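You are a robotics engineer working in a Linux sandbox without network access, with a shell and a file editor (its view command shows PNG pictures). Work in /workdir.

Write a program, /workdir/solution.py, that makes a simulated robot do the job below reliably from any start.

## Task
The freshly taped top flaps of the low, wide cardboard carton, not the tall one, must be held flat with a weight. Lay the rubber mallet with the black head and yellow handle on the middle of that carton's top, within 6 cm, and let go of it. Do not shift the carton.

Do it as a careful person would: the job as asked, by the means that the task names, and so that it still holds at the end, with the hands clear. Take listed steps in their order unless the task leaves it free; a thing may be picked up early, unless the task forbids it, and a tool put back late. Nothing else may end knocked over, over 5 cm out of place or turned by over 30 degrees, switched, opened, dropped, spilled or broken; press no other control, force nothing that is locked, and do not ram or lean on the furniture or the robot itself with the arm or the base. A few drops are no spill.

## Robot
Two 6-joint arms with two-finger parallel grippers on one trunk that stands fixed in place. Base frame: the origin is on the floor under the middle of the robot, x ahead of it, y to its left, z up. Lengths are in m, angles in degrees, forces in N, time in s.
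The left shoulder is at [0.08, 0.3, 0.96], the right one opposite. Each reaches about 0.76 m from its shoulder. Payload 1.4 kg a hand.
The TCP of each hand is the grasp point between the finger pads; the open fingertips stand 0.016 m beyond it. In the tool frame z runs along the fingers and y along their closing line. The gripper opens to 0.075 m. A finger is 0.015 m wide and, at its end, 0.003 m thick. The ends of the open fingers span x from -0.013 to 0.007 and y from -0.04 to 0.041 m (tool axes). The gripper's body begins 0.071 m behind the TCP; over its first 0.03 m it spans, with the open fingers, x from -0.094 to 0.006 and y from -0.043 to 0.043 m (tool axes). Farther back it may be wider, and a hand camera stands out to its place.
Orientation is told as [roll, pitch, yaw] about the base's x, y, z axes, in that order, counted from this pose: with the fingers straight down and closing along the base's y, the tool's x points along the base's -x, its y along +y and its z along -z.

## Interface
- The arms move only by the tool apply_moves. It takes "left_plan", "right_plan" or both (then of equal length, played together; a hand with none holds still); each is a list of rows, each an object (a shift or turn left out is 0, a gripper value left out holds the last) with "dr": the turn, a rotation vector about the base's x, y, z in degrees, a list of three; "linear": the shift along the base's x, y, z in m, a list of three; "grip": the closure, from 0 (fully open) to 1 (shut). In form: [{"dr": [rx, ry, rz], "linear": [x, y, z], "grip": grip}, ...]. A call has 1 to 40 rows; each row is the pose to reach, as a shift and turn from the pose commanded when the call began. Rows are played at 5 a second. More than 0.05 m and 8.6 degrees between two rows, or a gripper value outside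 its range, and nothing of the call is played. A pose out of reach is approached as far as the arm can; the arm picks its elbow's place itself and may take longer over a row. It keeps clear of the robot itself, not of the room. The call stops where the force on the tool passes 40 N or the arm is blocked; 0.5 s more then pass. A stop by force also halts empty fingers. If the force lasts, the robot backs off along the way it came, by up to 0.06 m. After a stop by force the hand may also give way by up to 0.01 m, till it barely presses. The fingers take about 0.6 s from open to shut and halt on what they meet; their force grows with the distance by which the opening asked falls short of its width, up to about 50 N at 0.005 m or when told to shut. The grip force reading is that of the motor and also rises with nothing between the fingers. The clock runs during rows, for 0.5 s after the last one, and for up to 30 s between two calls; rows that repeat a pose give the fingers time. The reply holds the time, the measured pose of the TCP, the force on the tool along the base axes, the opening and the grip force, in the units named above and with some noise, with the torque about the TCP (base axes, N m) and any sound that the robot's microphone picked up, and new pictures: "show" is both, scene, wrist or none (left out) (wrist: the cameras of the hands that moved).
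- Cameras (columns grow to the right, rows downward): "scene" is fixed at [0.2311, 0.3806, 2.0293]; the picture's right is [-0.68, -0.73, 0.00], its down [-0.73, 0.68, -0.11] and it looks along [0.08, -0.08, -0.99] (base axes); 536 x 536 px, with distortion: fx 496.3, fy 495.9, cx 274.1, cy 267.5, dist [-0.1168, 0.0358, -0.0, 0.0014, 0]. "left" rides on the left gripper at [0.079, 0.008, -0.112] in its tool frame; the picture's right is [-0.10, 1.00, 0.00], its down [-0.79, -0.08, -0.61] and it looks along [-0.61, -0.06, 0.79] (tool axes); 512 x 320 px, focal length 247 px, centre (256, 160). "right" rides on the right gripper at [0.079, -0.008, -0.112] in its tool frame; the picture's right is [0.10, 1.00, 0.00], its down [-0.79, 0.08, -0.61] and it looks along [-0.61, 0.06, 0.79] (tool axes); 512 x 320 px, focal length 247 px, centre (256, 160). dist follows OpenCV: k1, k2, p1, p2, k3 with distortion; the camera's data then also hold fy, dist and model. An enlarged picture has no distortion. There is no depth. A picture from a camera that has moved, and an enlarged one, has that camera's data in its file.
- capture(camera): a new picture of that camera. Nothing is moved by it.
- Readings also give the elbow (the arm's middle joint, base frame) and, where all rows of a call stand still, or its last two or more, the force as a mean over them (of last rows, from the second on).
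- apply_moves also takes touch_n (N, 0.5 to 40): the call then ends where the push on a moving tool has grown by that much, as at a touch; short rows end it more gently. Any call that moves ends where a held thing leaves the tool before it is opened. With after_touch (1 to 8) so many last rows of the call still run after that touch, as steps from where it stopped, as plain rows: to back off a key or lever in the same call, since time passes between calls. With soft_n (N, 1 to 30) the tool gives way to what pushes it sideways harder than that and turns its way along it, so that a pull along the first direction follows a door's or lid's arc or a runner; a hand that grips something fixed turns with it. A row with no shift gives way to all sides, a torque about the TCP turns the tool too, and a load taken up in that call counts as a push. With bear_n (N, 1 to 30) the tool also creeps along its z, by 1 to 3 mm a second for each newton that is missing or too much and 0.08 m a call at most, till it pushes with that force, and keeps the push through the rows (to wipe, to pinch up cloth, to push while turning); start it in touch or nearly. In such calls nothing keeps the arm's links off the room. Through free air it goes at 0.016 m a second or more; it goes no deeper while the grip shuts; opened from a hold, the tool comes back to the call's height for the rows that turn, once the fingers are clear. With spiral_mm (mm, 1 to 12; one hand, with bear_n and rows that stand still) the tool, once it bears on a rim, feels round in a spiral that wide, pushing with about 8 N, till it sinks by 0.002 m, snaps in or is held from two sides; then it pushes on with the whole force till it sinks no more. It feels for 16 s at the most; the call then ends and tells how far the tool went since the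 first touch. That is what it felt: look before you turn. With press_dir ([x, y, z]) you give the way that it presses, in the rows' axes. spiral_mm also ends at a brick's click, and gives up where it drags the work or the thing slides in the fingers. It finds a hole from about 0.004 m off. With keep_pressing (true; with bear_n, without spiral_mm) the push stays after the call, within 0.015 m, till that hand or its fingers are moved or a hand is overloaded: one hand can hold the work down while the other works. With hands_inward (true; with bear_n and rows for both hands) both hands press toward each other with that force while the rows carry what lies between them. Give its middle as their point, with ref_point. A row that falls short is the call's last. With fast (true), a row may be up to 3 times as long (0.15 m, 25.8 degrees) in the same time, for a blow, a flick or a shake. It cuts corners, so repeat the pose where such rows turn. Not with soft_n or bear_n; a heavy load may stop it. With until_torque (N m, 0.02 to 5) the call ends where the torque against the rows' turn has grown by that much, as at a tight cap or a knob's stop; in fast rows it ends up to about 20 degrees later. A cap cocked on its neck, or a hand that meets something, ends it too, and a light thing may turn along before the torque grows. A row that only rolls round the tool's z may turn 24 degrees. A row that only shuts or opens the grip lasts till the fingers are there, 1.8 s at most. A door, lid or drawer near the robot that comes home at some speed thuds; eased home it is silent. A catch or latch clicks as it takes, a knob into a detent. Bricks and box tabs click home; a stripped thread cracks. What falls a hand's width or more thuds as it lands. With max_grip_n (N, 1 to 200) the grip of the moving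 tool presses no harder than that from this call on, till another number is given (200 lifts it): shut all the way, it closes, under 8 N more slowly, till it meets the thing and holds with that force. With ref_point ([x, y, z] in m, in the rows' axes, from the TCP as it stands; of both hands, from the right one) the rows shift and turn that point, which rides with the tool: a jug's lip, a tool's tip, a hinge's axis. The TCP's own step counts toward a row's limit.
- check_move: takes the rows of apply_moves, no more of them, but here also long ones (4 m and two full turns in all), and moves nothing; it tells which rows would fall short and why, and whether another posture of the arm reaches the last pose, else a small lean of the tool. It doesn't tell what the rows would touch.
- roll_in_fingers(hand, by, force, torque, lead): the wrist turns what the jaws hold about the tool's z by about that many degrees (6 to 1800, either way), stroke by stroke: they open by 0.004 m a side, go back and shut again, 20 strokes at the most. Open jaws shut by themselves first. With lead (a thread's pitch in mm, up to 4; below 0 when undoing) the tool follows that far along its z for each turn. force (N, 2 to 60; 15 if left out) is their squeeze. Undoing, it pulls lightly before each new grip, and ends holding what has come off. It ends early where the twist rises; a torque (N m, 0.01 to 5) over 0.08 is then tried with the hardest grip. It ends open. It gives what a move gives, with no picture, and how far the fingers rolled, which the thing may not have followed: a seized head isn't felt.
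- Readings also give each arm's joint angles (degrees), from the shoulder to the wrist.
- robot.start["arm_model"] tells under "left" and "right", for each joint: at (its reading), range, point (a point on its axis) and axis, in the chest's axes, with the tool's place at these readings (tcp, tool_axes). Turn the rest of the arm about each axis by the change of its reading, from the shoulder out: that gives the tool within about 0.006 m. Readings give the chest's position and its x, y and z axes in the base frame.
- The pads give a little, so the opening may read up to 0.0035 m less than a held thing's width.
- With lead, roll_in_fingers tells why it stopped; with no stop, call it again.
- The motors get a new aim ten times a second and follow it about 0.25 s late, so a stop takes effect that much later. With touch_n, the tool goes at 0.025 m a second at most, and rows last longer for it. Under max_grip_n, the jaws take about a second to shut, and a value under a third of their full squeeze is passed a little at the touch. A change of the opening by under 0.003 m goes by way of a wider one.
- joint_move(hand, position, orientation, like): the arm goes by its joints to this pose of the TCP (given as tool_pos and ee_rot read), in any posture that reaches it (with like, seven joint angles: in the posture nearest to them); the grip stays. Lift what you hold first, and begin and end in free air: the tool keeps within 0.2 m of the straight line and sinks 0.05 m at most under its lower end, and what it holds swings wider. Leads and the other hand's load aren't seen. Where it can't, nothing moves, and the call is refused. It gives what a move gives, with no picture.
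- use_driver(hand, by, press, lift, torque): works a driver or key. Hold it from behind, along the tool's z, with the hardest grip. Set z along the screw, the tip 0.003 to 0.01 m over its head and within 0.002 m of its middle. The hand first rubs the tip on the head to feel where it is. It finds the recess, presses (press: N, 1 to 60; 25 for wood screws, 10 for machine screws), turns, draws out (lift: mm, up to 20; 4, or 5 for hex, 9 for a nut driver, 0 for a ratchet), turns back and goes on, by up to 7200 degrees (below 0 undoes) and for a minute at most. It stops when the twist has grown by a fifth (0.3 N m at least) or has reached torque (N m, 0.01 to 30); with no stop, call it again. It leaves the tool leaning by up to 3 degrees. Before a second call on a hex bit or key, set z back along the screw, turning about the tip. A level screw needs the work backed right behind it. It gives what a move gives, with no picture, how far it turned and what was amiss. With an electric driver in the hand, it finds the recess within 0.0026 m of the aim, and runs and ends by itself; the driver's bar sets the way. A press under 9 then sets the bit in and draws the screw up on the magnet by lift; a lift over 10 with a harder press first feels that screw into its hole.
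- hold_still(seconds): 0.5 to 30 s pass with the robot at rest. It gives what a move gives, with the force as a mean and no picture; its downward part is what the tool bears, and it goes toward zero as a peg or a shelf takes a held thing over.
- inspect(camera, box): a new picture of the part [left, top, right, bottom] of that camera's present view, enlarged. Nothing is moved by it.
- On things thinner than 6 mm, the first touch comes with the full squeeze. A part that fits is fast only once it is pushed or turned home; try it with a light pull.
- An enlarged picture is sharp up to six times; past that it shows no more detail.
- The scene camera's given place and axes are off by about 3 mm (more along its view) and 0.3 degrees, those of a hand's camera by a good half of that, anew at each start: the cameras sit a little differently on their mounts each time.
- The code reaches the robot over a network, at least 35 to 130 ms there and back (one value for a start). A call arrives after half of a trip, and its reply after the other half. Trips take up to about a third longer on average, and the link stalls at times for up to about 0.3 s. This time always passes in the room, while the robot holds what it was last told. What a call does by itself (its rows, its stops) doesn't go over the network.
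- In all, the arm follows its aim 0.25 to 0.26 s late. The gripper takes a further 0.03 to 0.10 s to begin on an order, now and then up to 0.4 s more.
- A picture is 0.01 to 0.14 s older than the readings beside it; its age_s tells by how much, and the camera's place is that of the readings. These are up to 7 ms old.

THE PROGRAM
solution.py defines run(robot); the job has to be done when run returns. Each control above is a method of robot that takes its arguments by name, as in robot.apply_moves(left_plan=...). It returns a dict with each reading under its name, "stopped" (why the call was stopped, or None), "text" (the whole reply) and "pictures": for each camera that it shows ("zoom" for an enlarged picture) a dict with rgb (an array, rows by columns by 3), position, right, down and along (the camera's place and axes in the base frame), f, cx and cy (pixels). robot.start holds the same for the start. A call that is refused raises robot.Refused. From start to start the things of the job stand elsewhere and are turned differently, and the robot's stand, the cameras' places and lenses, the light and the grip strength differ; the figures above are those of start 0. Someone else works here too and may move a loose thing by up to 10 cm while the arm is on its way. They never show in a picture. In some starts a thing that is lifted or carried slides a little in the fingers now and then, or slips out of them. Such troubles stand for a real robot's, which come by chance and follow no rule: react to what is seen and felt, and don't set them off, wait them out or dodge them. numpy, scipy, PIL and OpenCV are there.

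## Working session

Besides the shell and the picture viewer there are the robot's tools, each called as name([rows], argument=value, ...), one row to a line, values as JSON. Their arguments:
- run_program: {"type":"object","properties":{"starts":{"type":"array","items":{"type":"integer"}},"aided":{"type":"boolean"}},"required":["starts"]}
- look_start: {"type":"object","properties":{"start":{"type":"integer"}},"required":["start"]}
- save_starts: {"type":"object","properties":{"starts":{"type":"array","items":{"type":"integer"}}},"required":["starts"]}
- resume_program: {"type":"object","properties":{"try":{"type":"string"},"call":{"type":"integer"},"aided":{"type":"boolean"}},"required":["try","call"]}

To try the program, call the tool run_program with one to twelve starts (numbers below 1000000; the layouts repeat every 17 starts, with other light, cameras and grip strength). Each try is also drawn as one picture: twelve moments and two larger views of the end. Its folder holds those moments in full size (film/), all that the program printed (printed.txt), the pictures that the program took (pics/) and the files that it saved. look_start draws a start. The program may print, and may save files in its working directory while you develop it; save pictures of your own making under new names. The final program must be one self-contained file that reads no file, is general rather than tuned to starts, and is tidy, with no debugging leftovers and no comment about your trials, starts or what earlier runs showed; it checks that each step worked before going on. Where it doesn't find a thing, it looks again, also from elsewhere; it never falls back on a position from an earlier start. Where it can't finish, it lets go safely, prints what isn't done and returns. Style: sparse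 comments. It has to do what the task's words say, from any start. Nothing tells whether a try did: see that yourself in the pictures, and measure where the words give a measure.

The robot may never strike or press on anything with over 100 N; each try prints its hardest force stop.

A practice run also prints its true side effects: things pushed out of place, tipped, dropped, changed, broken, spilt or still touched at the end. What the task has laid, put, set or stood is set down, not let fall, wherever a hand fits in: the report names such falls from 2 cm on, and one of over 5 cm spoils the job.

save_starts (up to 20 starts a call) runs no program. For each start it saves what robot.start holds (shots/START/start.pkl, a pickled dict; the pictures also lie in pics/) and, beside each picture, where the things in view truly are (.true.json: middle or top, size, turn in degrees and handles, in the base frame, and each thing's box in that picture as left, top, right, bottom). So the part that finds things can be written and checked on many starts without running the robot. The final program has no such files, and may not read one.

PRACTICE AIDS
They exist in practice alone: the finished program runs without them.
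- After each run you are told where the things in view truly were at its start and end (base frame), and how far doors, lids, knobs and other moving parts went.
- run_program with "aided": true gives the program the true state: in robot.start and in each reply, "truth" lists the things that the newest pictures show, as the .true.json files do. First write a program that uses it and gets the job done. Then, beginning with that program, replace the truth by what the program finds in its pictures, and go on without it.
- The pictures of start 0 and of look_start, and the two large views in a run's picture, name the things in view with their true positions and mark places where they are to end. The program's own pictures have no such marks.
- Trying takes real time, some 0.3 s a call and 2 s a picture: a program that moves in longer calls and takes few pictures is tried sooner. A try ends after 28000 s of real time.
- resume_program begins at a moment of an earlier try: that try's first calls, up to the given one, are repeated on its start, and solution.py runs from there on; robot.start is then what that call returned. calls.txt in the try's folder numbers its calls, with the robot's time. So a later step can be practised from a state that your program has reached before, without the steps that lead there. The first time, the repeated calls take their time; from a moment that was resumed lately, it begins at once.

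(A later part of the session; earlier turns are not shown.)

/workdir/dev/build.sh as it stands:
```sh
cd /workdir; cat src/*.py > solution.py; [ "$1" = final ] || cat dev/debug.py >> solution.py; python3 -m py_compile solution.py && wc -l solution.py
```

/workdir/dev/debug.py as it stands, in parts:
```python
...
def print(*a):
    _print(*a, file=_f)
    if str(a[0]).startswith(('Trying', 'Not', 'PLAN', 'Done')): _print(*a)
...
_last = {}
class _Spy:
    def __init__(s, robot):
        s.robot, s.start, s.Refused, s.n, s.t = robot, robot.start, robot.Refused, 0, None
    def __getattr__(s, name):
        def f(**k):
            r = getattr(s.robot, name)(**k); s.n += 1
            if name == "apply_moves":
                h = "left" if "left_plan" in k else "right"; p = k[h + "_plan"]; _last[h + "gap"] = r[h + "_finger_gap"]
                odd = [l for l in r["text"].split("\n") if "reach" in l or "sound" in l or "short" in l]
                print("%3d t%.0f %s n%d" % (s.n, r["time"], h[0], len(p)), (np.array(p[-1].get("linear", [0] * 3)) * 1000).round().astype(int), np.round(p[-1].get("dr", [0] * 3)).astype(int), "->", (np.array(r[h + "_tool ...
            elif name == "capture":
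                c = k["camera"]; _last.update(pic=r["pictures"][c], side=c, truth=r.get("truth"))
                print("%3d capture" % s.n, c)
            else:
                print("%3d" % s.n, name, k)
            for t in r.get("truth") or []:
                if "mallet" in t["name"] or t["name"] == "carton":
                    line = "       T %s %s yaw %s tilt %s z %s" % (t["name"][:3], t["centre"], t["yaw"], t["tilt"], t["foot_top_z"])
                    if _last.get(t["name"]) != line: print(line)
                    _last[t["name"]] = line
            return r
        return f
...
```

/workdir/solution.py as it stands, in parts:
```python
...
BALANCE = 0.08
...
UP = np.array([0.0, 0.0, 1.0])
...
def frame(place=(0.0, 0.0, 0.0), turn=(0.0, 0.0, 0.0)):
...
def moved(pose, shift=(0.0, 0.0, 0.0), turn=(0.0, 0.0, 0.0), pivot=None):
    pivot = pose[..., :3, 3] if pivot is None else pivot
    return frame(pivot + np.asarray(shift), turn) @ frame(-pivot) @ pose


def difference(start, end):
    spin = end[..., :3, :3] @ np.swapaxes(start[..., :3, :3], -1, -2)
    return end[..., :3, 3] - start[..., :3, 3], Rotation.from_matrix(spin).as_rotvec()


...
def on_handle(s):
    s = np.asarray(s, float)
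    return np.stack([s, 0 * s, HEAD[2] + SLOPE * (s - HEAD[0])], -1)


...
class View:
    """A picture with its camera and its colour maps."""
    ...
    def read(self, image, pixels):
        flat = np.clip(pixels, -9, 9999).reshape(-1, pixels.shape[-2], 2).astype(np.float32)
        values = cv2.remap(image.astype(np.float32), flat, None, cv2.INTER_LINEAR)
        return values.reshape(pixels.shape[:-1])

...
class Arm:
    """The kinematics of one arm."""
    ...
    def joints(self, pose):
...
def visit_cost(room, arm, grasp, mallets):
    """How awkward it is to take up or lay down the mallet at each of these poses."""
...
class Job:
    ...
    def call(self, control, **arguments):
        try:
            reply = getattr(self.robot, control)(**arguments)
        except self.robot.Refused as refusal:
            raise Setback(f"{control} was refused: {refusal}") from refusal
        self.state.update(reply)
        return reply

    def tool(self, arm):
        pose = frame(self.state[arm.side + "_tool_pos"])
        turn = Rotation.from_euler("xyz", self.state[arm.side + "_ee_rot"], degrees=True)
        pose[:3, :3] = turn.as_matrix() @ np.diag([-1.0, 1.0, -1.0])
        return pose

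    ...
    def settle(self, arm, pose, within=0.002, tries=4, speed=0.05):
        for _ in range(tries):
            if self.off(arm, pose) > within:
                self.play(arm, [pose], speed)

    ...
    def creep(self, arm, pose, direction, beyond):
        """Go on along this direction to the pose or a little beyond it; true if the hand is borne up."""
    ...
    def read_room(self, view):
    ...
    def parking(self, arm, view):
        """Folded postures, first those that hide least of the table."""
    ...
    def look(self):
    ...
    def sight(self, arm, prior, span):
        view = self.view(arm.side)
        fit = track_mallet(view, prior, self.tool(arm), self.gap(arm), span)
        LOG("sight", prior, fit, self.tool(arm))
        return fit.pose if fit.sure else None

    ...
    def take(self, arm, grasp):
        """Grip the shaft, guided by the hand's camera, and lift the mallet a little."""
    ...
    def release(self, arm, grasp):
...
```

```bash
cd /workdir; for r in 003_start12 004_start0 007_start3 007_start4 008_start3 009_start3 009_start4 010_start1 010_start3 010_start15; do echo == $r; grep -h PLAN runs/$r/log.txt 2>/dev/null; grep -ho "gap 0.0[12][0-9]*" runs/$r/log.txt 2>/dev/null | uniq | tr '\n' ' '; echo; done; head -c 2500 runs/010_start7/calls.txt; cat runs/010_start16/printed.txt
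```

```text
== 003_start12

== 004_start0

== 007_start3

== 007_start4

== 008_start3

== 009_start3

== 009_start4

== 010_start1
PLAN ('left', [54.0, 0.0, 1.0, 0.0, 0.011, 0.017], 4.2, array([0.72 , 0.11 , 0.917]), -108)
gap 0.0191 gap 0.0186 
== 010_start3
PLAN ('right', [-12.0, -28.0, 1.0, 0.009, 0.018, 0.021], 10.3, array([0.495, 0.075, 0.785]), -132)
PLAN ('left', [54.0, -28.0, 1.0, 0.018, 0.01, 0.016], 6.4, array([0.775, 0.08 , 0.926]), -136)
gap 0.0232 gap 0.0231 gap 0.0203 gap 0.0206 gap 0.0204 gap 0.0203 
== 010_start15
PLAN ('right', [-12.0, 28.0, -1.0, 0.009, 0.018, 0.021], 9.9, array([ 0.572, -0.166,  0.787]), 108)
PLAN ('left', [-54.0, -28.0, 1.0, 0.018, 0.01, 0.016], 7.2, array([0.779, 0.083, 0.928]), 96)
gap 0.0234 gap 0.0206 
1 8.7 s apply_moves
2 12.0 s apply_moves
3 12.1 s capture
4 22.3 s apply_moves
5 22.4 s capture
6 22.6 s capture
7 24.2 s apply_moves
8 25.0 s apply_moves
9 25.1 s capture
10 26.6 s apply_moves
11 26.6 s capture
12 27.9 s apply_moves
13 28.9 s apply_moves
14 29.8 s apply_moves
15 29.9 s capture
16 31.1 s apply_moves
17 32.4 s apply_moves
18 32.5 s capture
19 33.8 s apply_moves
20 33.8 s capture
21 35.7 s apply_moves
22 37.3 s apply_moves
23 39.3 s apply_moves
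24 40.5 s apply_moves
25 40.6 s capture
26 42.0 s apply_moves
27 43.1 s apply_moves
28 44.6 s apply_moves
29 44.6 s capture
30 46.1 s apply_moves
31 50.5 s apply_moves
32 50.5 s capture
33 62.2 s apply_moves
34 62.3 s capture
35 62.5 s capture
36 64.6 s apply_moves
37 65.4 s apply_moves
38 65.4 s capture
39 67.0 s apply_moves
40 67.0 s capture
41 68.5 s apply_moves
42 69.5 s apply_moves
43 70.5 s apply_moves
44 70.5 s capture
45 71.9 s apply_moves
46 72.9 s apply_moves
47 72.9 s capture
48 74.3 s apply_moves
49 74.3 s capture
50 76.3 s apply_moves
51 77.9 s apply_moves
52 79.3 s apply_moves
53 79.3 s capture
54 83.5 s apply_moves
55 85.7 s apply_moves
56 87.8 s apply_moves
57 87.9 s capture
58 88.5 s capture
59 89.5 s apply_moves
60 90.7 s apply_moves
61 91.9 s apply_moves
62 91.9 s capture
63 93.3 s apply_moves
64 94.7 s apply_moves
65 95.7 s apply_moves
66 95.7 s capture
67 97.3 s apply_moves
68 103.7 s apply_moves
69 103.8 s capture
PLAN ('left', [-44.0, -28.0, 1.0, 0.015, 0.012, 0.016], 7.4, array([0.76 , 0.014, 0.925]), 93)
Trying again: the left arm was stopped: stopped in row 1 (left hand): the held thing left the tool; the commanded pose is now the measured one
PLAN ('right', [-44.0, -28.0, 1.0, 0.015, 0.012, 0.016], 8.8, array([0.751, 0.005, 0.926]), 141)
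Trying again: something has been moved
PLAN ('right', [-44.0, -28.0, 1.0, 0.015, 0.012, 0.016], 8.8, array([0.751, 0.005, 0.926]), 141)
Trying again: the right arm was stopped: stopped in row 8 (right hand): the held thing left the tool; the commanded pose is now the measured one
Traceback (most recent call last):
  File "solution.py", line 1082, in run
    _run(_Spy(robot))
    ~~~~^^^^^^^^^^^^^
  File "solution.py", line 1030, in run
    Job(robot).finish()
    ~~~~~~~~~~~~~~~~~^^
  File "solution.py", line 1009, in finish
    self.look()
    ~~~~~~~~~^^
  File "solution.py", line 899, in look
    raise Stuck("the mallet or the low carton was not found")
<run_path>.Stuck: the mallet or the low carton was not found
```

View /workdir/runs/010_start16/film.png

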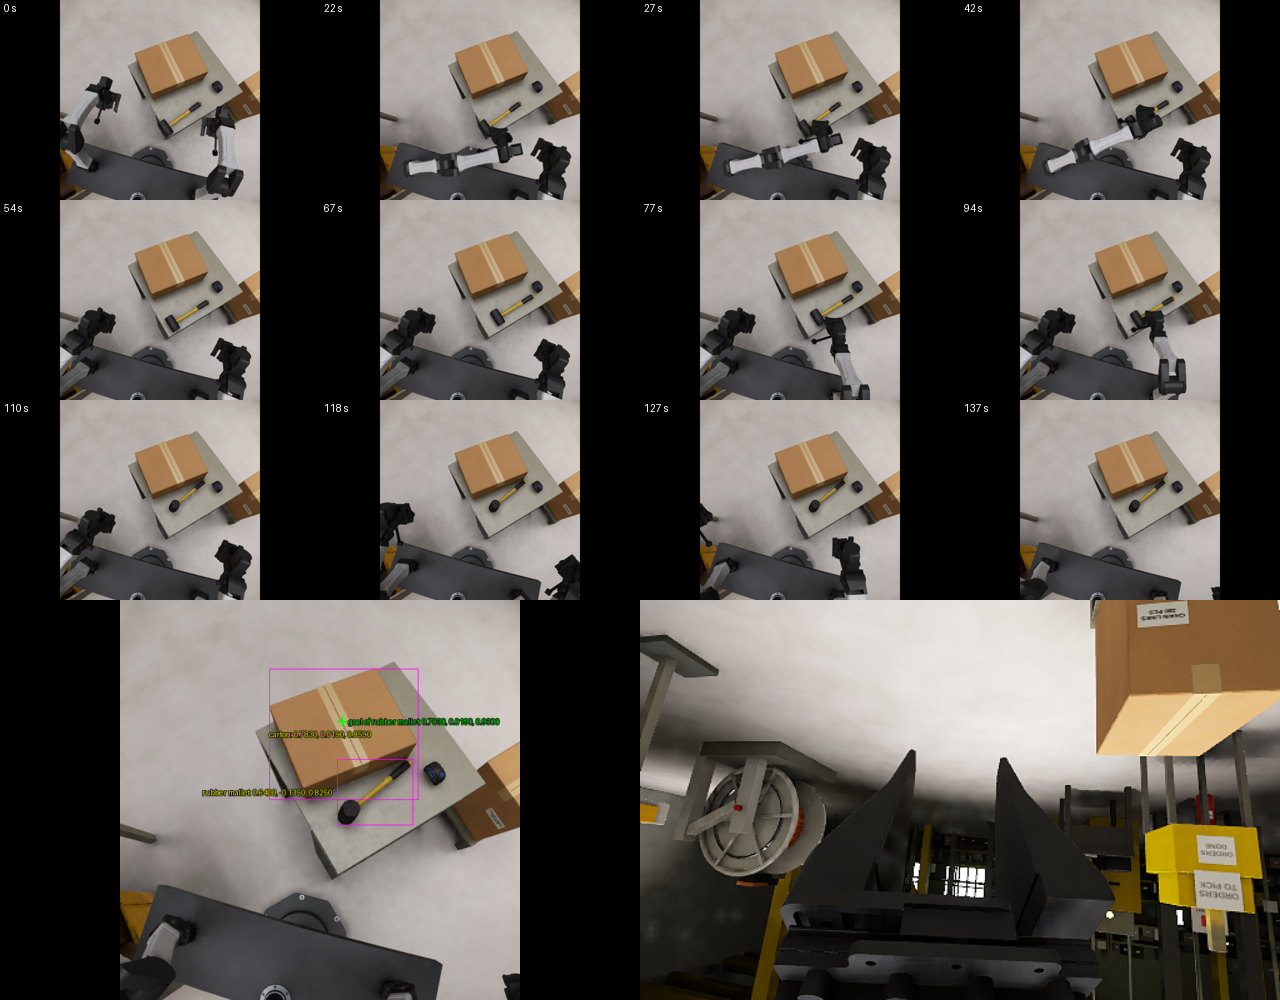

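```bash
cd /workdir; python3 - <<'E'
import re
s=open('dev/debug.py').read()
s=s.replace('''        s.robot, s.start, s.Refused, s.n, s.t = robot, robot.start, robot.Refused, 0, None
''','''        s.robot, s.start, s.Refused, s.n, s.t = robot, robot.start, robot.Refused, 0, None
        s.arms = {h: Arm(robot.start, h) for h in ("left", "right")}
        s.cmd = {h: _pose(robot.start, h) for h in s.arms}
''')
s=s.replace('''class _Spy:''','''def _pose(r, h):
    pose = frame(r[h + "_tool_pos"])
    pose[:3, :3] = Rotation.from_euler("xyz", r[h + "_ee_rot"], degrees=True).as_matrix() @ np.diag([-1.0, 1.0, -1.0])
    return pose
class _Spy:''')
s=s.replace('''                print("%3d t%.0f''','''                was = moved(s.cmd[h], p[-1].get("linear", [0.0] * 3), np.radians(p[-1].get("dr", [0.0] * 3)))
                s.cmd[h] = _pose(r, h) if r["stopped"] else was
                lag = "lag %s q %s" % ((difference(_pose(r, h), was)[0] * 1000).round().astype(int), np.degrees(s.arms[h].joints(was) - s.arms[h].joints(_pose(r, h))).round(1))
                print("%3d t%.0f''')
s=s.replace('''"gap", r[h + "_finger_gap"], r["stopped"]''','''"gap", r[h + "_finger_gap"], "G", r[h + "_gripper_force"], lag, r["stopped"]''')
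open('dev/debug.py','w').write(s)
E
cat > dev/exp1.py <<'E'

def run(robot):
    robot = _Spy(robot)
    job = Job(robot)
    view = View(robot.start["pictures"]["scene"])
    job.room = job.read_room(view)
    job.parkings = {arm: job.parking(arm, view) for arm in job.arms}
    job.look()
    gs = [g for g in job.grasps if g.lean == 0 and g.name[1] == 0]
    c, arm, g0 = min(((visit_cost(job.room, a, g, job.room.mallet[None])[0], a, g) for a in job.arms for g in gs), key=lambda x: x[0])
    print("PLAN", c, arm.side, g0.name)
    for s in (0.05, 0.065, 0.08, 0.09):
        g = SimpleNamespace(**vars(g0))
        d = on_handle(s) - on_handle(BALANCE - g0.name[3])
        g.pose, g.early = frame(d) @ g0.pose, frame(d) @ g0.early
        print("EXP s", s)
        robot.apply_moves(**{arm.side + "_plan": [{}], "max_grip_n": 200})
        try:
            job.take(arm, g)
            job.settle(arm, moved(job.tool(arm), UP * 0.015), 0.006, 2)
            for n in (30, 20, 15, 12, 10, 8, 6):
                r = job.call("apply_moves", **{arm.side + "_plan": [{"grip": 1.0}] * 8, "max_grip_n": n})
                m = job.sight(arm, job.tool(arm) @ np.linalg.inv(g.pose), 0.02)
                t = [t for t in r["truth"] if "mallet" in t["name"]][0]
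                print("EXP n", n, "tilt", t["tilt"], r[arm.side + "_contact_force"], r[arm.side + "_wrist_torque"], None if m is None else (np.linalg.inv(m) @ job.tool(arm))[:3, 3])
                if t["tilt"] > 6: break
            job.creep(arm, job.room.mallet @ g.pose, -UP, 0.03)
        except Setback as e:
            print("Trying", e)
        job.release(arm, g)
        job.look()
E
cat src/*.py dev/debug.py dev/exp1.py > solution.py
```

```text
(no output)
```

run_program(starts=[0], aided=true)

```text
start 0: the program ran to its end; ended at 140 s after 59 calls; force stops 0; side effects: none; picture: runs/011_start0/film.png
truly, at the start (base frame, m): rubber mallet middle [0.433, 0.191, 0.819], turned -7.0 degrees; carton middle [0.404, 0.55, 0.859], turned -73.0 degrees; tape measure middle [0.655, 0.25, 0.823], turned -90.0 degrees
truly, at the end (base frame, m): rubber mallet middle [0.46, 0.255, 0.819], turned -2.0 degrees; carton middle [0.404, 0.55, 0.859], turned -73.0 degrees
PLAN inf left (0, 0, 1, np.float64(0.0), 0.024, 0.024)
Trying the left arm did not arrive
Trying the left arm did not arrive
Trying the left arm did not arrive
Trying the left arm did not arrive
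```

```bash
cd /workdir; cat dev/lib.py dev/t9.py; cut -c1-260 runs/011_start0/log.txt | head -30
```

```text
import glob,pickle,json,time,sys
for f in sorted(glob.glob('/workdir/src/*.py')): exec(compile(open(f).read(),f,'exec'))
np.set_printoptions(precision=3,suppress=True,linewidth=200)
def load(s):
    d=pickle.load(open(f'/workdir/shots/{s}/start.pkl','rb'))
    T={t['name']:t for t in json.load(open(f'/workdir/shots/{s}/pics/000_scene.true.json'))['things']}
    return d,T
def pic(path):
    c=json.load(open(path[:-4]+'.json')); c['rgb']=cv2.imread(path)[:,:,::-1]; return c
def tpose(t,z): return frame([*t['centre'][:2],z],UP*np.radians(t['yaw']))
def draw(view,im,parts,col,k=1):
    for p in parts:
        px=(view.project(p)+0.5)*k-0.5
        cv2.polylines(im,[cv2.convexHull((np.clip(px,-3000,3000)*16).astype(np.int32))],True,col,1,cv2.LINE_AA,4)
def tile(ims,n):
    ims=list(ims); 
    while len(ims)%n: ims.append(ims[0]*0)
    return np.vstack([np.hstack(ims[i:i+n]) for i in range(0,len(ims),n)])
exec(open('dev/lib.py').read())
PARK=np.radians([0,115,105,60,0,0])
def room_of(s):
    d,T=load(s); v=View(d['pictures']['scene'])
    c=tpose(T['carton'],0.927); mp=tpose(T['rubber mallet'],0.79)
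    hid=v.paint([carry(mp,p) for p in mallet_parts()]+[carry(mp,mallet_balls()[3:,:3])],9)|v.paint([carry(c,carton_corners())],4)
    arms=[Arm(d,h) for h in('left','right')]
    for a in arms:
        h=a.side; P=frame(d[h+'_tool_pos']); P[:3,:3]=Rotation.from_euler('xyz',d[h+'_ee_rot'],degrees=True).as_matrix()@np.diag([-1,1,-1])
        for b in np.vstack([a.forward(a.joints(P))[1],placed(P,hand_balls(.075))]):
            cv2.circle(hid,tuple(int(x) for x in v.project(b[:3])),int(500*(b[3]+0.015)/(v.place[2]-b[2])),1,-1)
    return Room(c,survey_table(v,0.79,hid),mp,{a:PARK+[a.outward*1.0,0,0,0,0,0] for a in arms}),arms
if __name__=='__main__':
  t=time.time(); G=all_grasps(); print(len(G),time.time()-t)
  for s in [17]+list(range(1,17)):
    room,arms=room_of(s)
    for it in range(3):
        t=time.time(); p=choose(room,arms,G,{}); t=time.time()-t
        if p is None: print(s,'NONE'); break
        a,g=p.arm,p.grasp; q0=a.joints(frame(UP*LIFT)@room.mallet@g.pose); q1=a.joints(frame(UP*LIFT)@p.goal@g.pose)
        t1=time.time(); w=route(room,a,q0,q1,g.opening,np.linalg.inv(g.pose)); t1=time.time()-t1
        w0=route(room,a,room.parked[a],a.joints(lookout(room.mallet@g.pose)),g.opening)
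        info=None
        if w is not None:
            M=a.forward(w)[0]@np.linalg.inv(g.pose); W=spot(M,on_handle(.08)); info=np.round([W[:,2].max(),np.degrees(np.arccos(M[:,2,2].min())),room.void(W).max()],2)
        print(s,a.side,[float(x) for x in g.name],'roll',round(np.degrees(np.arccos(min(1,p.goal[2,2])))),'cost %.1f g %.1f'%(p.cost,g.cost),'q0',np.degrees(q0).round(),'q1',np.degrees(q1).round(),'to',(p.goal[:2,3]-room.carton[:2,3]) if room.on_carton(p.goal) else ('table',p.goal[:2,3],round(np.degrees(heading(p.goal)))),'%.1f %.1f'%(t,t1),info,w0 is not None)
        if room.on_carton(p.goal): break
        room.mallet=p.goal
  1 t10 l n26 [-320  254  157] [ 23 -36  63] -> [ 178  552 1030] [  0 -40  65] F [2 1 2] gap 0.0751 G 0.1 lag [0 0 0] q [-0.2  0.4  0.3 -0.2  0.5 -0.4] 
       T rub [0.433, 0.191, 0.819] yaw -7.0 tilt 0 z [0.79, 0.848]
       T car [0.404, 0.55, 0.859] yaw -73.0 tilt 0 z [0.79, 0.927]
  2 t13 r n9 [-70  75 147] [  6 -40  15] -> [ 328 -228 1030] [  0 -40  15] F [ 4 -2  5] gap 0.075 G 0.0 lag [0 1 1] q [ 0.2  0.3  0.2 -0.3 -0.   0. ] 
  3 capture scene
PLAN inf left (0, 0, 1, np.float64(0.0), 0.024, 0.024)
EXP s 0.05
  4 t16 l n1 [0 0 0] [0 0 0] -> [ 178  552 1030] [  0 -40  65] F [1 1 1] gap 0.0751 G 0.1 lag [0 0 1] q [-0.2  0.4  0.3 -0.3  0.5 -0.3] 
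  5 t22 l n25 [ 270 -128  -16] [  35   36 -114] -> [ 444  426 1014] [ 31  -9 -68] F [-6  0 -2] gap 0.0663 G 0.0 lag [ 4 -1  1] q [-0.4 -0.7 -0.9  0.2  0.1  0.5] 
  6 t26 l n25 [  27 -242 -133] [  33   21 -116] -> [478 238 910] [   9    3 -128] F [-4  0 -1] gap 0.0663 G 0.1 lag [ -3 -56 -29] q [-3.7 -4.1  0.1  2.2  1.3 54.4]  left hand out of reach, approached as far as the arm can: row 13 (row 13: joint 6 at its end (1
       T rub [0.455, 0.243, 0.819] yaw -3.0 tilt 0 z [0.79, 0.848]
  7 t28 l n17 [ -3 -56 -29] [  9   3 -58] -> [466 218 886] [   4    3 -132] F [-4  0  0] gap 0.0663 G 0.0 lag [  6 -92 -34] q [  -4.1  -10.7  -10.     4.1    5.3 -252.1]  left hand out of reach, approached as far as the arm can: row 7 (row 7: joint 6 at its en
       T rub [0.46, 0.255, 0.819] yaw -2.0 tilt 0 z [0.79, 0.848]
  8 t30 l n16 [  9 -35  -5] [  4   1 -54] -> [464 219 885] [   3    3 -132] F [-4  1 -1] gap 0.0663 G 0.0 lag [  17 -129  -38] q [  -6.5  -20.2  -25.5    5.1    6.2 -200. ]  left hand out of reach, approached as far as the arm can: row 7 (row 7: joint 6 at its
Trying the left arm did not arrive
  9 t31 l n2 [0 0 0] [0 0 0] -> [464 219 885] [   3    3 -132] F [-4  1 -1] gap 0.0663 G 0.1 lag [  16 -129  -38] q [  -6.5  -20.2  -25.4    5.1    6.2 -200. ] 
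 10 capture scene
 11 t33 l n4 [-2  0 20] [0 0 0] -> [461 220 896] [   2    3 -132] F [ 4 -2  0] gap 0.0663 G 0.1 lag [  18 -129  -29] q [  -6.5  -19.3  -25.9    5.6    6.1 -200. ] 
 12 t34 l n2 [ 1  0 10] [ 0 -1  0] -> [464 219 907] [   3    3 -132] F [ 1 -1 -2] gap 0.0663 G 0.1 lag [  16 -129  -31] q [  -6.5  -19.1  -24.8    4.6    6.3 -200.2] 
 13 t35 l n3 [-3  0 18] [0 0 0] -> [460 219 924] [   3    3 -133] F [ 0 -1 -2] gap 0.0663 G 0.1 lag [  17 -129  -30] q [  -6.5  -19.3  -24.8    4.4    6.3 -200.4] 
 14 capture left
   SIGHT False ag 0.01 [0.02 0.08] shift [-6. -0. -3.] turn [ 0.2  1.4 -0.4] spread [ 8. 10. 10. 69. 52. 69.]
 15 t36 l n4 [-2  0 31] [0 0 0] -> [460 219 956] [   3    3 -133] F [-2  0 -4] gap 0.0663 G 0.0 lag [  16 -129  -30] q [  -6.6  -19.5  -24.9    4.1    6.3 -200.7] 
 16 t45 l n39 [-282  332   75] [  37   48 -153] -> [ 180  548 1037] [  3 -39  61] F [2 0 1] gap 0.0663 G 0.0 lag [  13 -125  -37] q [-61.2  25.2  24.5  22.5  27.4 106. ] 
 17 capture scene
EXP s 0.065
 18 t48 l n1 [0 0 0] [0 0 0] -> [ 180  547 1037] [  3 -39  61] F [2 1 2] gap 0.0663 G 0.1 lag [  13 -125  -36] q [-61.1  25.1  24.4  22.5  27.4 106. ] 
 19 t54 l n24 [271 -88  -7] [  32   36 -111] -> [ 447  461 1030] [ 30  -7 -66] F [-6 -2 -4] gap 0.0663 G 0.1 lag [  18 -126  -36] q [ -10.6    5.9   16.1   -6.8    9.5 -205.3] 
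 20 t57 l n24 [  66 -210 -148] [  30   23 -113] -> [526 288 931] [  15    3 -120] F [-2  0  1] gap 0.0663 G 0.1 lag [   5 -164  -85] q [ -14.1  -36.6  -46.8   17.2    7.9 -148.5]  left hand out of reach, approached as far as the arm can: row 11 (row 11: joint 
 21 t59 l n18 [ -9 -39 -49] [ 14   7 -61] -> [504 273 891] [   6    2 -123] F [-4 -1  0] gap 0.0663 G 0.1 lag [  18 -188  -95] q [-21.5 -51.1 -72.2  24.9  11.  -97.1]  left hand out of reach, approached as far as the arm can: row 8 (row 8: joint 6 at its end (
```

```bash
cd /workdir; python3 dev/t9.py 2>&1 | cut -c1-250
```

```text
91 3.058082342147827
17 left [0.0, 28.0, -1.0, 0.006, 0.024, 0.024] roll 0 cost 0.4 g 0.1 q0 [-16.  62.  86.  35.   5.  -7.] q1 [36. 64. 58. 65. -0.  0.] to [-0.022 -0.016] 3.7 0.9 [ 1.02  6.1  -0.06] True
1 left [54.0, 0.0, 1.0, 0.0, 0.011, 0.017] roll 0 cost 4.2 g 1.8 q0 [ -31.   78.  133.  -18.   15. -106.] q1 [-19.  35.  28.  44.  -1. -93.] to [-0.018  0.021] 2.2 0.4 [ 1.02  7.55 -0.05] True
2 left [0.0, -28.0, 1.0, 0.003, 0.024, 0.024] roll 0 cost 0.4 g 0.0 q0 [ -4.  81. 109.  38.   7. -16.] q1 [33. 62. 52. 76.  3. -6.] to [0.023 0.019] 2.7 0.6 [ 1.02  5.67 -0.1 ] True
3 right [-12.0, -15.0, 1.0, 0.0, 0.019, 0.022] roll 0 cost 11.0 g 0.1 q0 [ 27.  42.  50.  69. -10.  83.] q1 [36. 31. 28. 84. 14. -9.] to ('table', array([0.495, 0.075]), -132) 2.0 0.5 [ 1.    8.89 -0.04] True
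3 left [54.0, -28.0, 1.0, 0.018, 0.01, 0.016] roll 10 cost 7.3 g 2.6 q0 [-37.  69. 118. -13.  22. -90.] q1 [-17.  27.  18.  35.  -1. -81.] to [-0.022  0.021] 1.8 0.3 [ 1.02 10.   -0.06] True
4 left [-44.0, -15.0, 1.0, 0.003, 0.013, 0.018] roll 0 cost 1.7 g 1.3 q0 [-56.  47.  68.  54.  43.  12.] q1 [ -6.  45.  36.  56. -16.  96.] to [-0.005 -0.03 ] 2.4 0.4 [ 1.02  4.68 -0.07] True
5 left [44.0, -15.0, 1.0, 0.003, 0.013, 0.018] roll 0 cost 1.8 g 1.3 q0 [-40.  49.  72.  43. -39. -25.] q1 [-16.  43.  32.  58. -17. -62.] to [0.025 0.016] 2.6 0.5 [ 1.02  8.93 -0.03] True
6 right [34.0, -28.0, 1.0, 0.015, 0.012, 0.017] roll 0 cost 1.7 g 1.3 q0 [ -3.  28.  31.  46.   1. -60.] q1 [ 33.  44.  31.  64.  -9. -48.] to [0.011 0.028] 3.1 0.4 [ 1.02  5.24 -0.06] True
7 right [54.0, 28.0, -1.0, 0.021, 0.01, 0.016] roll 0 cost 2.9 g 2.5 q0 [  8.  61. 109. -19.   2.  67.] q1 [ 33.  39.  35.  37. -26.  83.] to [-0.018  0.024] 3.2 0.4 [ 1.02 11.62 -0.07] True
8 left [34.0, 28.0, -1.0, 0.015, 0.013, 0.017] roll 0 cost 1.5 g 1.1 q0 [-53.  50.  72.  38.  35.   7.] q1 [-20.  44.  32.  57.   8.  43.] to [-0.018  0.024] 2.9 0.3 [ 1.02  2.66 -0.06] True
9 left [34.0, -28.0, 1.0, 0.015, 0.012, 0.017] roll 0 cost 2.0 g 1.3 q0 [-44.  32.  38.  53. -28. -21.] q1 [-19.  41.  24.  66.   6. -66.] to [0.012 0.023] 2.6 0.3 [ 1.02  7.3  -0.05] True
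10 left [0.0, -28.0, 1.0, 0.003, 0.024, 0.024] roll 0 cost 0.4 g 0.0 q0 [-10.  69.  94.  42.   7. -15.] q1 [ 35.  70.  63.  79. -16.  40.] to [ 0.03  -0.004] 3.0 0.3 [ 1.02  7.28 -0.11] True
11 left [-54.0, -28.0, 1.0, 0.018, 0.01, 0.016] roll 10 cost 7.1 g 2.6 q0 [-53.  40.  62.  30.  46.  31.] q1 [-19.  28.  20.  34.   8.  78.] to [-0.028 -0.005] 1.9 0.4 [ 1.02 10.   -0.04] True
12 right [54.0, 28.0, -1.0, 0.021, 0.01, 0.016] roll 0 cost 3.1 g 2.5 q0 [  9.  68. 122. -24.   1.  67.] q1 [ 35.  33.  25.  40. -21.  80.] to [-0.022  0.021] 2.9 0.6 [ 1.02  5.68 -0.06] True
13 left [-34.0, -37.0, 1.0, 0.024, 0.012, 0.016] roll 0 cost 2.6 g 2.1 q0 [-51.  27.  31.  46.  24.  25.] q1 [-13.  42.  28.  60. -15.  66.] to [-0.002 -0.025] 2.5 0.4 [ 1.02  4.44 -0.08] True
14 right [-44.0, 28.0, -1.0, 0.018, 0.012, 0.016] roll 0 cost 2.1 g 1.7 q0 [ 56.  68. 111.  -5.  -8. -55.] q1 [ 11.  41.  31.  54.  30. -86.] to [ 0.005 -0.03 ] 2.3 0.4 [ 1.02  7.83 -0.03] True
15 right [-12.0, 28.0, -1.0, 0.009, 0.018, 0.021] roll 0 cost 10.1 g 0.2 q0 [ 30.  30.  29.  71. -27.  30.] q1 [ 17.  38.  43.  73.  32. -90.] to ('table', array([ 0.572, -0.166]), 108) 2.6 0.6 [ 0.89  9.53 -0.15] True
15 left [-54.0, -28.0, 1.0, 0.018, 0.01, 0.016] roll 10 cost 7.3 g 2.6 q0 [-50.  30.  47.  22.  30.  53.] q1 [-15.  29.  21.  33.  -6.  85.] to [-0.031 -0.005] 2.0 0.4 [ 1.02 10.   -0.12] True
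16 left [-54.0, -37.0, 1.0, 0.027, 0.009, 0.015] roll 10 cost 8.1 g 3.4 q0 [-61.  31.  47.  43.  54.  16.] q1 [-23.  26.  16.  34.  -0.  78.] to [-0.025 -0.017] 1.7 0.4 [ 1.02 10.   -0.05] True
```

```bash
cd /workdir; sed -i 's/gs = \[g for g in job.grasps if g.lean == 0 and g.name\[1\] == 0\]/gs = [g for g in job.grasps if g.lean == 0 and abs(g.name[1]) <= 15]/' dev/exp1.py
python3 - <<'E'
s=open('/workdir/dev/debug.py').read()
s=s.replace('''s.cmd[h] = _pose(r, h) if r["stopped"] else was''','''s.cmd[h] = _pose(r, h) if r["stopped"] or "out of reach" in r["text"] else was''')
open('/workdir/dev/debug.py','w').write(s)
E
cat src/*.py dev/debug.py dev/exp1.py > solution.py
```

```text
(no output)
```

run_program(starts=[2,10], aided=true)

```text
start 2: the program ran to its end; ended at 222 s after 182 calls; force stops 0; side effects: none; picture: runs/012_start2/film.png
truly, at the start (base frame, m): rubber mallet middle [0.477, 0.304, 0.819], turned -166.0 degrees; carton middle [0.472, 0.582, 0.859], turned -179.0 degrees
truly, at the end (base frame, m): rubber mallet middle [0.504, 0.317, 0.819], turned -171.0 degrees; carton middle [0.472, 0.582, 0.859], turned -179.0 degrees
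PLAN 0.0 left (0, -15, 1, np.float64(0.0), 0.024, 0.024)

start 10: the program ran to its end; ended at 243 s after 183 calls; force stops 0; side effects: none; picture: runs/012_start10/film.png
truly, at the start (base frame, m): rubber mallet middle [0.534, 0.245, 0.819], turned -174.0 degrees; carton middle [0.452, 0.508, 0.859], turned 176.0 degrees
truly, at the end (base frame, m): rubber mallet middle [0.564, 0.228, 0.819], turned 176.0 degrees; carton middle [0.452, 0.508, 0.859], turned 176.0 degrees
PLAN 0.0 left (0, -15, 1, np.float64(0.0), 0.024, 0.024)
```

```bash
cd /workdir; grep -h EXP runs/012_start*/log.txt | cut -c1-200; cut -c1-220 runs/012_start2/log.txt | sed -n 20,75p
```

```text
EXP s 0.05
EXP n 30 tilt 1 [-0.6, -0.2, -5.9] [0.02, -0.24, -0.01] [0.051 0.001 0.022]
EXP n 20 tilt 18 [4.5, -0.5, -5.5] [-0.01, -0.21, 0.01] [0.047 0.    0.032]
EXP s 0.065
EXP n 30 tilt 2 [0.7, -0.1, -7.4] [0.0, -0.16, -0.03] [0.062 0.001 0.024]
EXP n 20 tilt 13 [0.5, -0.1, -7.2] [0.0, -0.19, -0.03] [ 0.06  -0.     0.034]
EXP s 0.08
EXP n 30 tilt 1 [1.6, -1.0, -6.7] [0.0, -0.13, 0.03] [0.078 0.001 0.019]
EXP n 20 tilt 9 [2.7, -0.3, -7.0] [-0.05, -0.1, 0.01] [0.073 0.003 0.03 ]
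EXP s 0.09
EXP n 30 tilt 1 [3.4, 0.2, -6.0] [0.02, -0.02, -0.03] [0.09  0.001 0.02 ]
EXP n 20 tilt 1 [1.1, -0.1, -6.7] [0.03, -0.07, 0.03] [0.09  0.001 0.02 ]
EXP n 15 tilt 1 [0.4, -0.2, -7.3] [0.03, -0.04, -0.03] [0.09  0.001 0.02 ]
EXP n 12 tilt 10 [-0.3, -0.1, -6.2] [-0.01, -0.04, -0.07] [0.09  0.    0.029]
EXP s 0.05
EXP n 30 tilt 17 [0.3, -0.2, -6.3] [0.05, -0.3, -0.02] [0.043 0.001 0.031]
EXP s 0.065
EXP n 30 tilt 11 [1.3, -0.1, -5.8] [0.06, -0.21, -0.02] [0.061 0.001 0.032]
EXP s 0.08
EXP n 30 tilt 1 [2.9, 0.2, -6.5] [0.04, -0.16, 0.0] [0.079 0.002 0.017]
EXP n 20 tilt 15 [0.2, 0.0, -6.3] [0.0, -0.13, -0.04] [0.079 0.    0.037]
EXP s 0.09
EXP n 30 tilt 1 [-0.5, 0.2, -7.4] [0.03, -0.15, 0.04] [0.088 0.002 0.019]
EXP n 20 tilt 14 [-0.2, 0.2, -6.0] [0.0, -0.12, 0.03] [ 0.085 -0.001  0.033]
 14 capture left
   SIGHT True ag 0.80 [0.99 0.91] shift [ 2. -2. -1.] turn [ 0.1 -0.4  0.2] spread [ 0.  0.  1. 13.  7.  3.]
 15 t26 l n2 [ 2  2 -9] [0 0 0] -> [433 294 823] [  1 -17  15] F [-1  0  1] gap 0.066 G 0.0 lag [-2  1 -5] q [ 0.3 -0.8  0.1 -0.2 -0.4  0.3] 
 16 t27 l n2 [ 0  1 -9] [0 0 0] -> [434 295 814] [  1 -17  15] F [0 0 3] gap 0.066 G 0.0 lag [-3  0 -6] q [ 0.1 -0.8  0.4 -0.4 -0.2  0.3] 
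 17 t28 l n2 [ 1  0 -6] [0 0 0] -> [434 295 812] [  1 -17  15] F [-3  0  4] gap 0.0659 G 0.0 lag [-2  1 -9] q [ 0.1 -1.3  0.4 -0.9 -0.   0.1] 
 18 t29 l n1 [ 0  1 -3] [0 0 0] -> [434 295 811] [  1 -17  15] F [-1  0  6] gap 0.0659 G 0.1 lag [ -2   1 -12] q [ 0.1 -1.7  0.4 -1.3  0.1 -0.1] 
 19 t29 l n1 [ 0  0 -3] [0 0 0] -> [434 295 811] [  0 -17  15] F [-5  0  7] gap 0.0659 G 0.1 lag [ -2   1 -14] q [-0.  -2.   0.6 -1.8  0.5 -0.3] 
 20 t30 l n1 [ 0  0 -2] [0 0 0] -> [434 294 811] [  1 -17  15] F [-3  0 10] gap 0.0659 G 0.1 lag [ -1   2 -16] q [-0.  -2.3  0.7 -2.3  0.7 -0.4] 
 21 capture left
   SIGHT True ag 0.68 [0.98 0.91] shift [ 2.  0. -3.] turn [ 0.1 -0.4 -0.2] spread [ 0.  0.  1. 11. 10.  4.]
 22 t32 l n2 [0 0 0] [0 0 0] -> [437 289 810] [  0 -17  15] F [-2 -1  9] gap 0.0226 G 50.2 lag [ -4   7 -16] q [ 0.4 -2.2  0.8 -1.6  1.5 -0.1] 
       T rub [0.479, 0.297, 0.819] yaw -168.0 tilt 0 z [0.79, 0.848]
 23 capture left
   SIGHT True ag 0.64 [0.97 0.91] shift [-0.  4.  1.] turn [-0.2  0.5 -1.3] spread [ 0.  0.  1. 13.  7.  5.]
 24 t34 l n6 [ 0  0 40] [0 0 0] -> [428 295 818] [  2 -15  15] F [ 0  0 -8] gap 0.0226 G 49.4 lag [ 5  1 17] q [ 0.1  2.1 -1.   1.5  0.2 -0.1] 
       T rub [0.469, 0.304, 0.823] yaw -167.0 tilt 3 z [0.787, 0.859]
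 25 t35 l n5 [10 -6 32] [-1 -3 -1] -> [439 292 854] [  0 -18  15] F [-3 -1 -6] gap 0.0226 G 49.8 lag [ 3 -2 13] q [-0.1  1.5 -1.   1.2 -0.5 -0.1] 
       T rub [0.48, 0.303, 0.86] yaw -167.0 tilt 2 z [0.826, 0.894]
 26 t36 l n2 [ 0  0 15] [0 0 0] -> [438 291 866] [  0 -17  15] F [ 1  0 -9] gap 0.0226 G 50.3 lag [ 5 -1 16] q [ 0.1  1.7 -1.4  1.3 -0.6  0. ] 
       T rub [0.478, 0.303, 0.871] yaw -167.0 tilt 2 z [0.838, 0.903]
 27 t38 l n8 [0 0 0] [0 0 0] -> [437 292 866] [  0 -17  15] F [ 0  0 -6] gap 0.0228 G 30.9 lag [ 5 -1 16] q [ 0.   1.7 -1.4  1.2 -0.5 -0. ] 
       T rub [0.474, 0.302, 0.88] yaw -167.0 tilt 17 z [0.804, 0.956]
 28 capture left
   SIGHT True ag 0.44 [0.88 0.8 ] shift [  8.  -2. -15.] turn [ 2.8  1.7 -1.7] spread [ 2.  0.  2. 22. 30.  6.]
EXP n 30 tilt 17 [0.3, -0.2, -6.3] [0.05, -0.3, -0.02] [0.043 0.001 0.031]
 29 t40 l n6 [ 1  6 -9] [-2  6 -2] -> [442 296 866] [  0 -13  14] F [-4 -1 -5] gap 0.0228 G 31.1 lag [1 0 7] q [ 0.4  0.3 -1.3  1.7 -0.9  0.2] 
       T rub [0.482, 0.304, 0.88] yaw -168.0 tilt 13 z [0.813, 0.946]
 30 t42 l n3 [-5  2 -9] [0 2 0] -> [439 298 857] [  0 -12  14] F [-4 -1 -4] gap 0.0228 G 30.5 lag [-1  0  7] q [ 0.3  0.6 -0.8  1.7 -0.7  0.4] 
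       T rub [0.48, 0.306, 0.871] yaw -168.0 tilt 12 z [0.809, 0.932]
 31 t42 l n2 [-2  0 -9] [0 0 0] -> [441 297 851] [  0 -12  14] F [ 0  0 -4] gap 0.0228 G 30.7 lag [-4  0  4] q [ 0.1  0.4 -0.3  1.6 -0.4  0.2] 
       T rub [0.481, 0.306, 0.865] yaw -168.0 tilt 12 z [0.802, 0.928]
 32 t44 l n2 [-3  0 -9] [0 1 0] -> [437 298 841] [  0 -11  14] F [ 0  0 -2] gap 0.0228 G 31.2 lag [-4  0  5] q [ 0.1  0.6 -0.4  1.7 -0.4  0.2] 
       T rub [0.477, 0.306, 0.855] yaw -168.0 tilt 11 z [0.794, 0.916]
 33 t44 l n2 [ 0  0 -9] [0 0 0] -> [438 297 834] [  0 -12  14] F [ 0  0 -3] gap 0.0228 G 30.6 lag [-5  0  3] q [ 0.1  0.5  0.   1.3 -0.3  0.1] 
       T rub [0.478, 0.306, 0.848] yaw -168.0 tilt 12 z [0.786, 0.909]
 34 t45 l n2 [-1  0 -9] [0 0 0] -> [438 298 832] [  0 -12  14] F [1 0 1] gap 0.0228 G 31.1 lag [-5  0 -4] q [ 0.  -0.1  0.7  0.1 -0.2 -0. ] 
       T rub [0.478, 0.306, 0.846] yaw -168.0 tilt 12 z [0.784, 0.908]
 35 t46 l n2 [-1  0 -9] [0 0 0] -> [440 297 826] [  0 -12  14] F [2 0 3] gap 0.0228 G 31.5 lag [-7  0 -7] q [-0.1 -1.   0.3  0.7 -0.  -0.1] 
       T rub [0.48, 0.307, 0.84] yaw -168.0 tilt 9 z [0.786, 0.894]
 36 t47 l n2 [-2  0 -9] [0 1 0] -> [442 298 818] [  0 -12  14] F [1 0 1] gap 0.0228 G 30.9 lag [-11  -1  -8] q [-0.2 -1.1  0.3  1.5  0.1 -0.3] 
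       T rub [0.483, 0.308, 0.83] yaw -168.0 tilt 5 z [0.788, 0.872]
 37 t48 l n3 [-4 -1 -9] [0 1 0] -> [442 298 810] [  0 -12  14] F [-1  1  3] gap 0.0224 G 30.7 lag [-16  -2  -9] q [-0.3 -1.   0.7  2.   0.  -0.5] 
       T rub [0.485, 0.309, 0.819] yaw -168.0 tilt 0 z [0.79, 0.848]
 38 t50 l n3 [-5 -1 -9] [0 1 0] -> [443 298 809] [  0 -13  14] F [6 1 7] gap 0.0224 G 29.9 lag [-21  -3 -17] q [-0.4 -1.9  1.5  1.4 -0.1 -0.6] 
 39 t51 l n3 [-6 -1 -9] [0 1 0] -> [442 298 808] [  0 -13  14] F [ 1  2 10] gap 0.0224 G 30.5 lag [-26  -4 -25] q [-0.5 -2.9  2.   1.  -0.2 -0.7] 
 40 t52 l n2 [0 0 0] [0 0 0] -> [444 299 811] [  0 -13  14] F [ 1  0 -1] gap 0.0659 G 0.0 lag [-27  -5 -28] q [-0.6 -3.2  2.2  0.7 -0.4 -0.7]  left hand out of reach, approached as far as the arm can: row 1 (row 1: the a
 41 capture scene
 42 t54 l n4 [ 1  0 20] [0 0 0] -> [440 297 812] [ -1 -18  14] F [5 1 0] gap 0.0659 G 0.0 lag [ 5  2 18] q [ 0.7 -2.4 -9.1 11.5 -0.9  0.5] 
 43 t55 l n4 [ 5  2 18] [-1  5  0] -> [421 296 823] [ 0 -8 14] F [-7  0  1] gap 0.0659 G 0.0 lag [28  6 26] q [  0.9  -3.5 -12.    8.8  -0.2   0.8] 
 44 t57 l n4 [24  4  7] [ 1 -4  0] -> [445 298 830] [  0 -13  14] F [ 1 -1  0] gap 0.0659 G 0.0 lag [28  7 26] q [  0.9  -3.4 -12.    8.7   0.    0.7] 
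 45 t58 l n4 [ 0  2 21] [0 0 0] -> [441 299 843] [  0 -12  14] F [-4  0 -2] gap 0.0659 G 0.1 lag [32  8 34] q [  0.9  -3.1 -13.1   8.9   0.1   0.7] 
 46 t59 l n2 [4 1 8] [ 0 -1  0] -> [445 300 850] [  0 -13  14] F [ 1 -1 -3] gap 0.0659 G 0.0 lag [32  7 35] q [  0.8  -3.3 -13.3   8.7   0.1   0.7] 
 47 capture left
   SIGHT True ag 0.86 [0.99 0.6 ] shift [-8. -3. -7.] turn [-1.   5.9  0.3] spread [ 1.  1.  1. 21. 14.  2.]
 48 t60 l n4 [ 1 -1 30] [0 0 0] -> [448 300 880] [  0 -13  14] F [ 0  0 -2] gap 0.0659 G 0.0 lag [31  6 35] q [  0.6  -3.9 -14.    8.6   0.2   0.7] 
 49 t66 l n21 [-270  251  150] [ 18 -22  50] -> [ 183  554 1041] [  0 -42  65] F [3 3 3] gap 0.0659 G 0.0 lag [25  4 25] q [-5.6 -5.2 -9.1  4.6  4.1 -4.5] 
```

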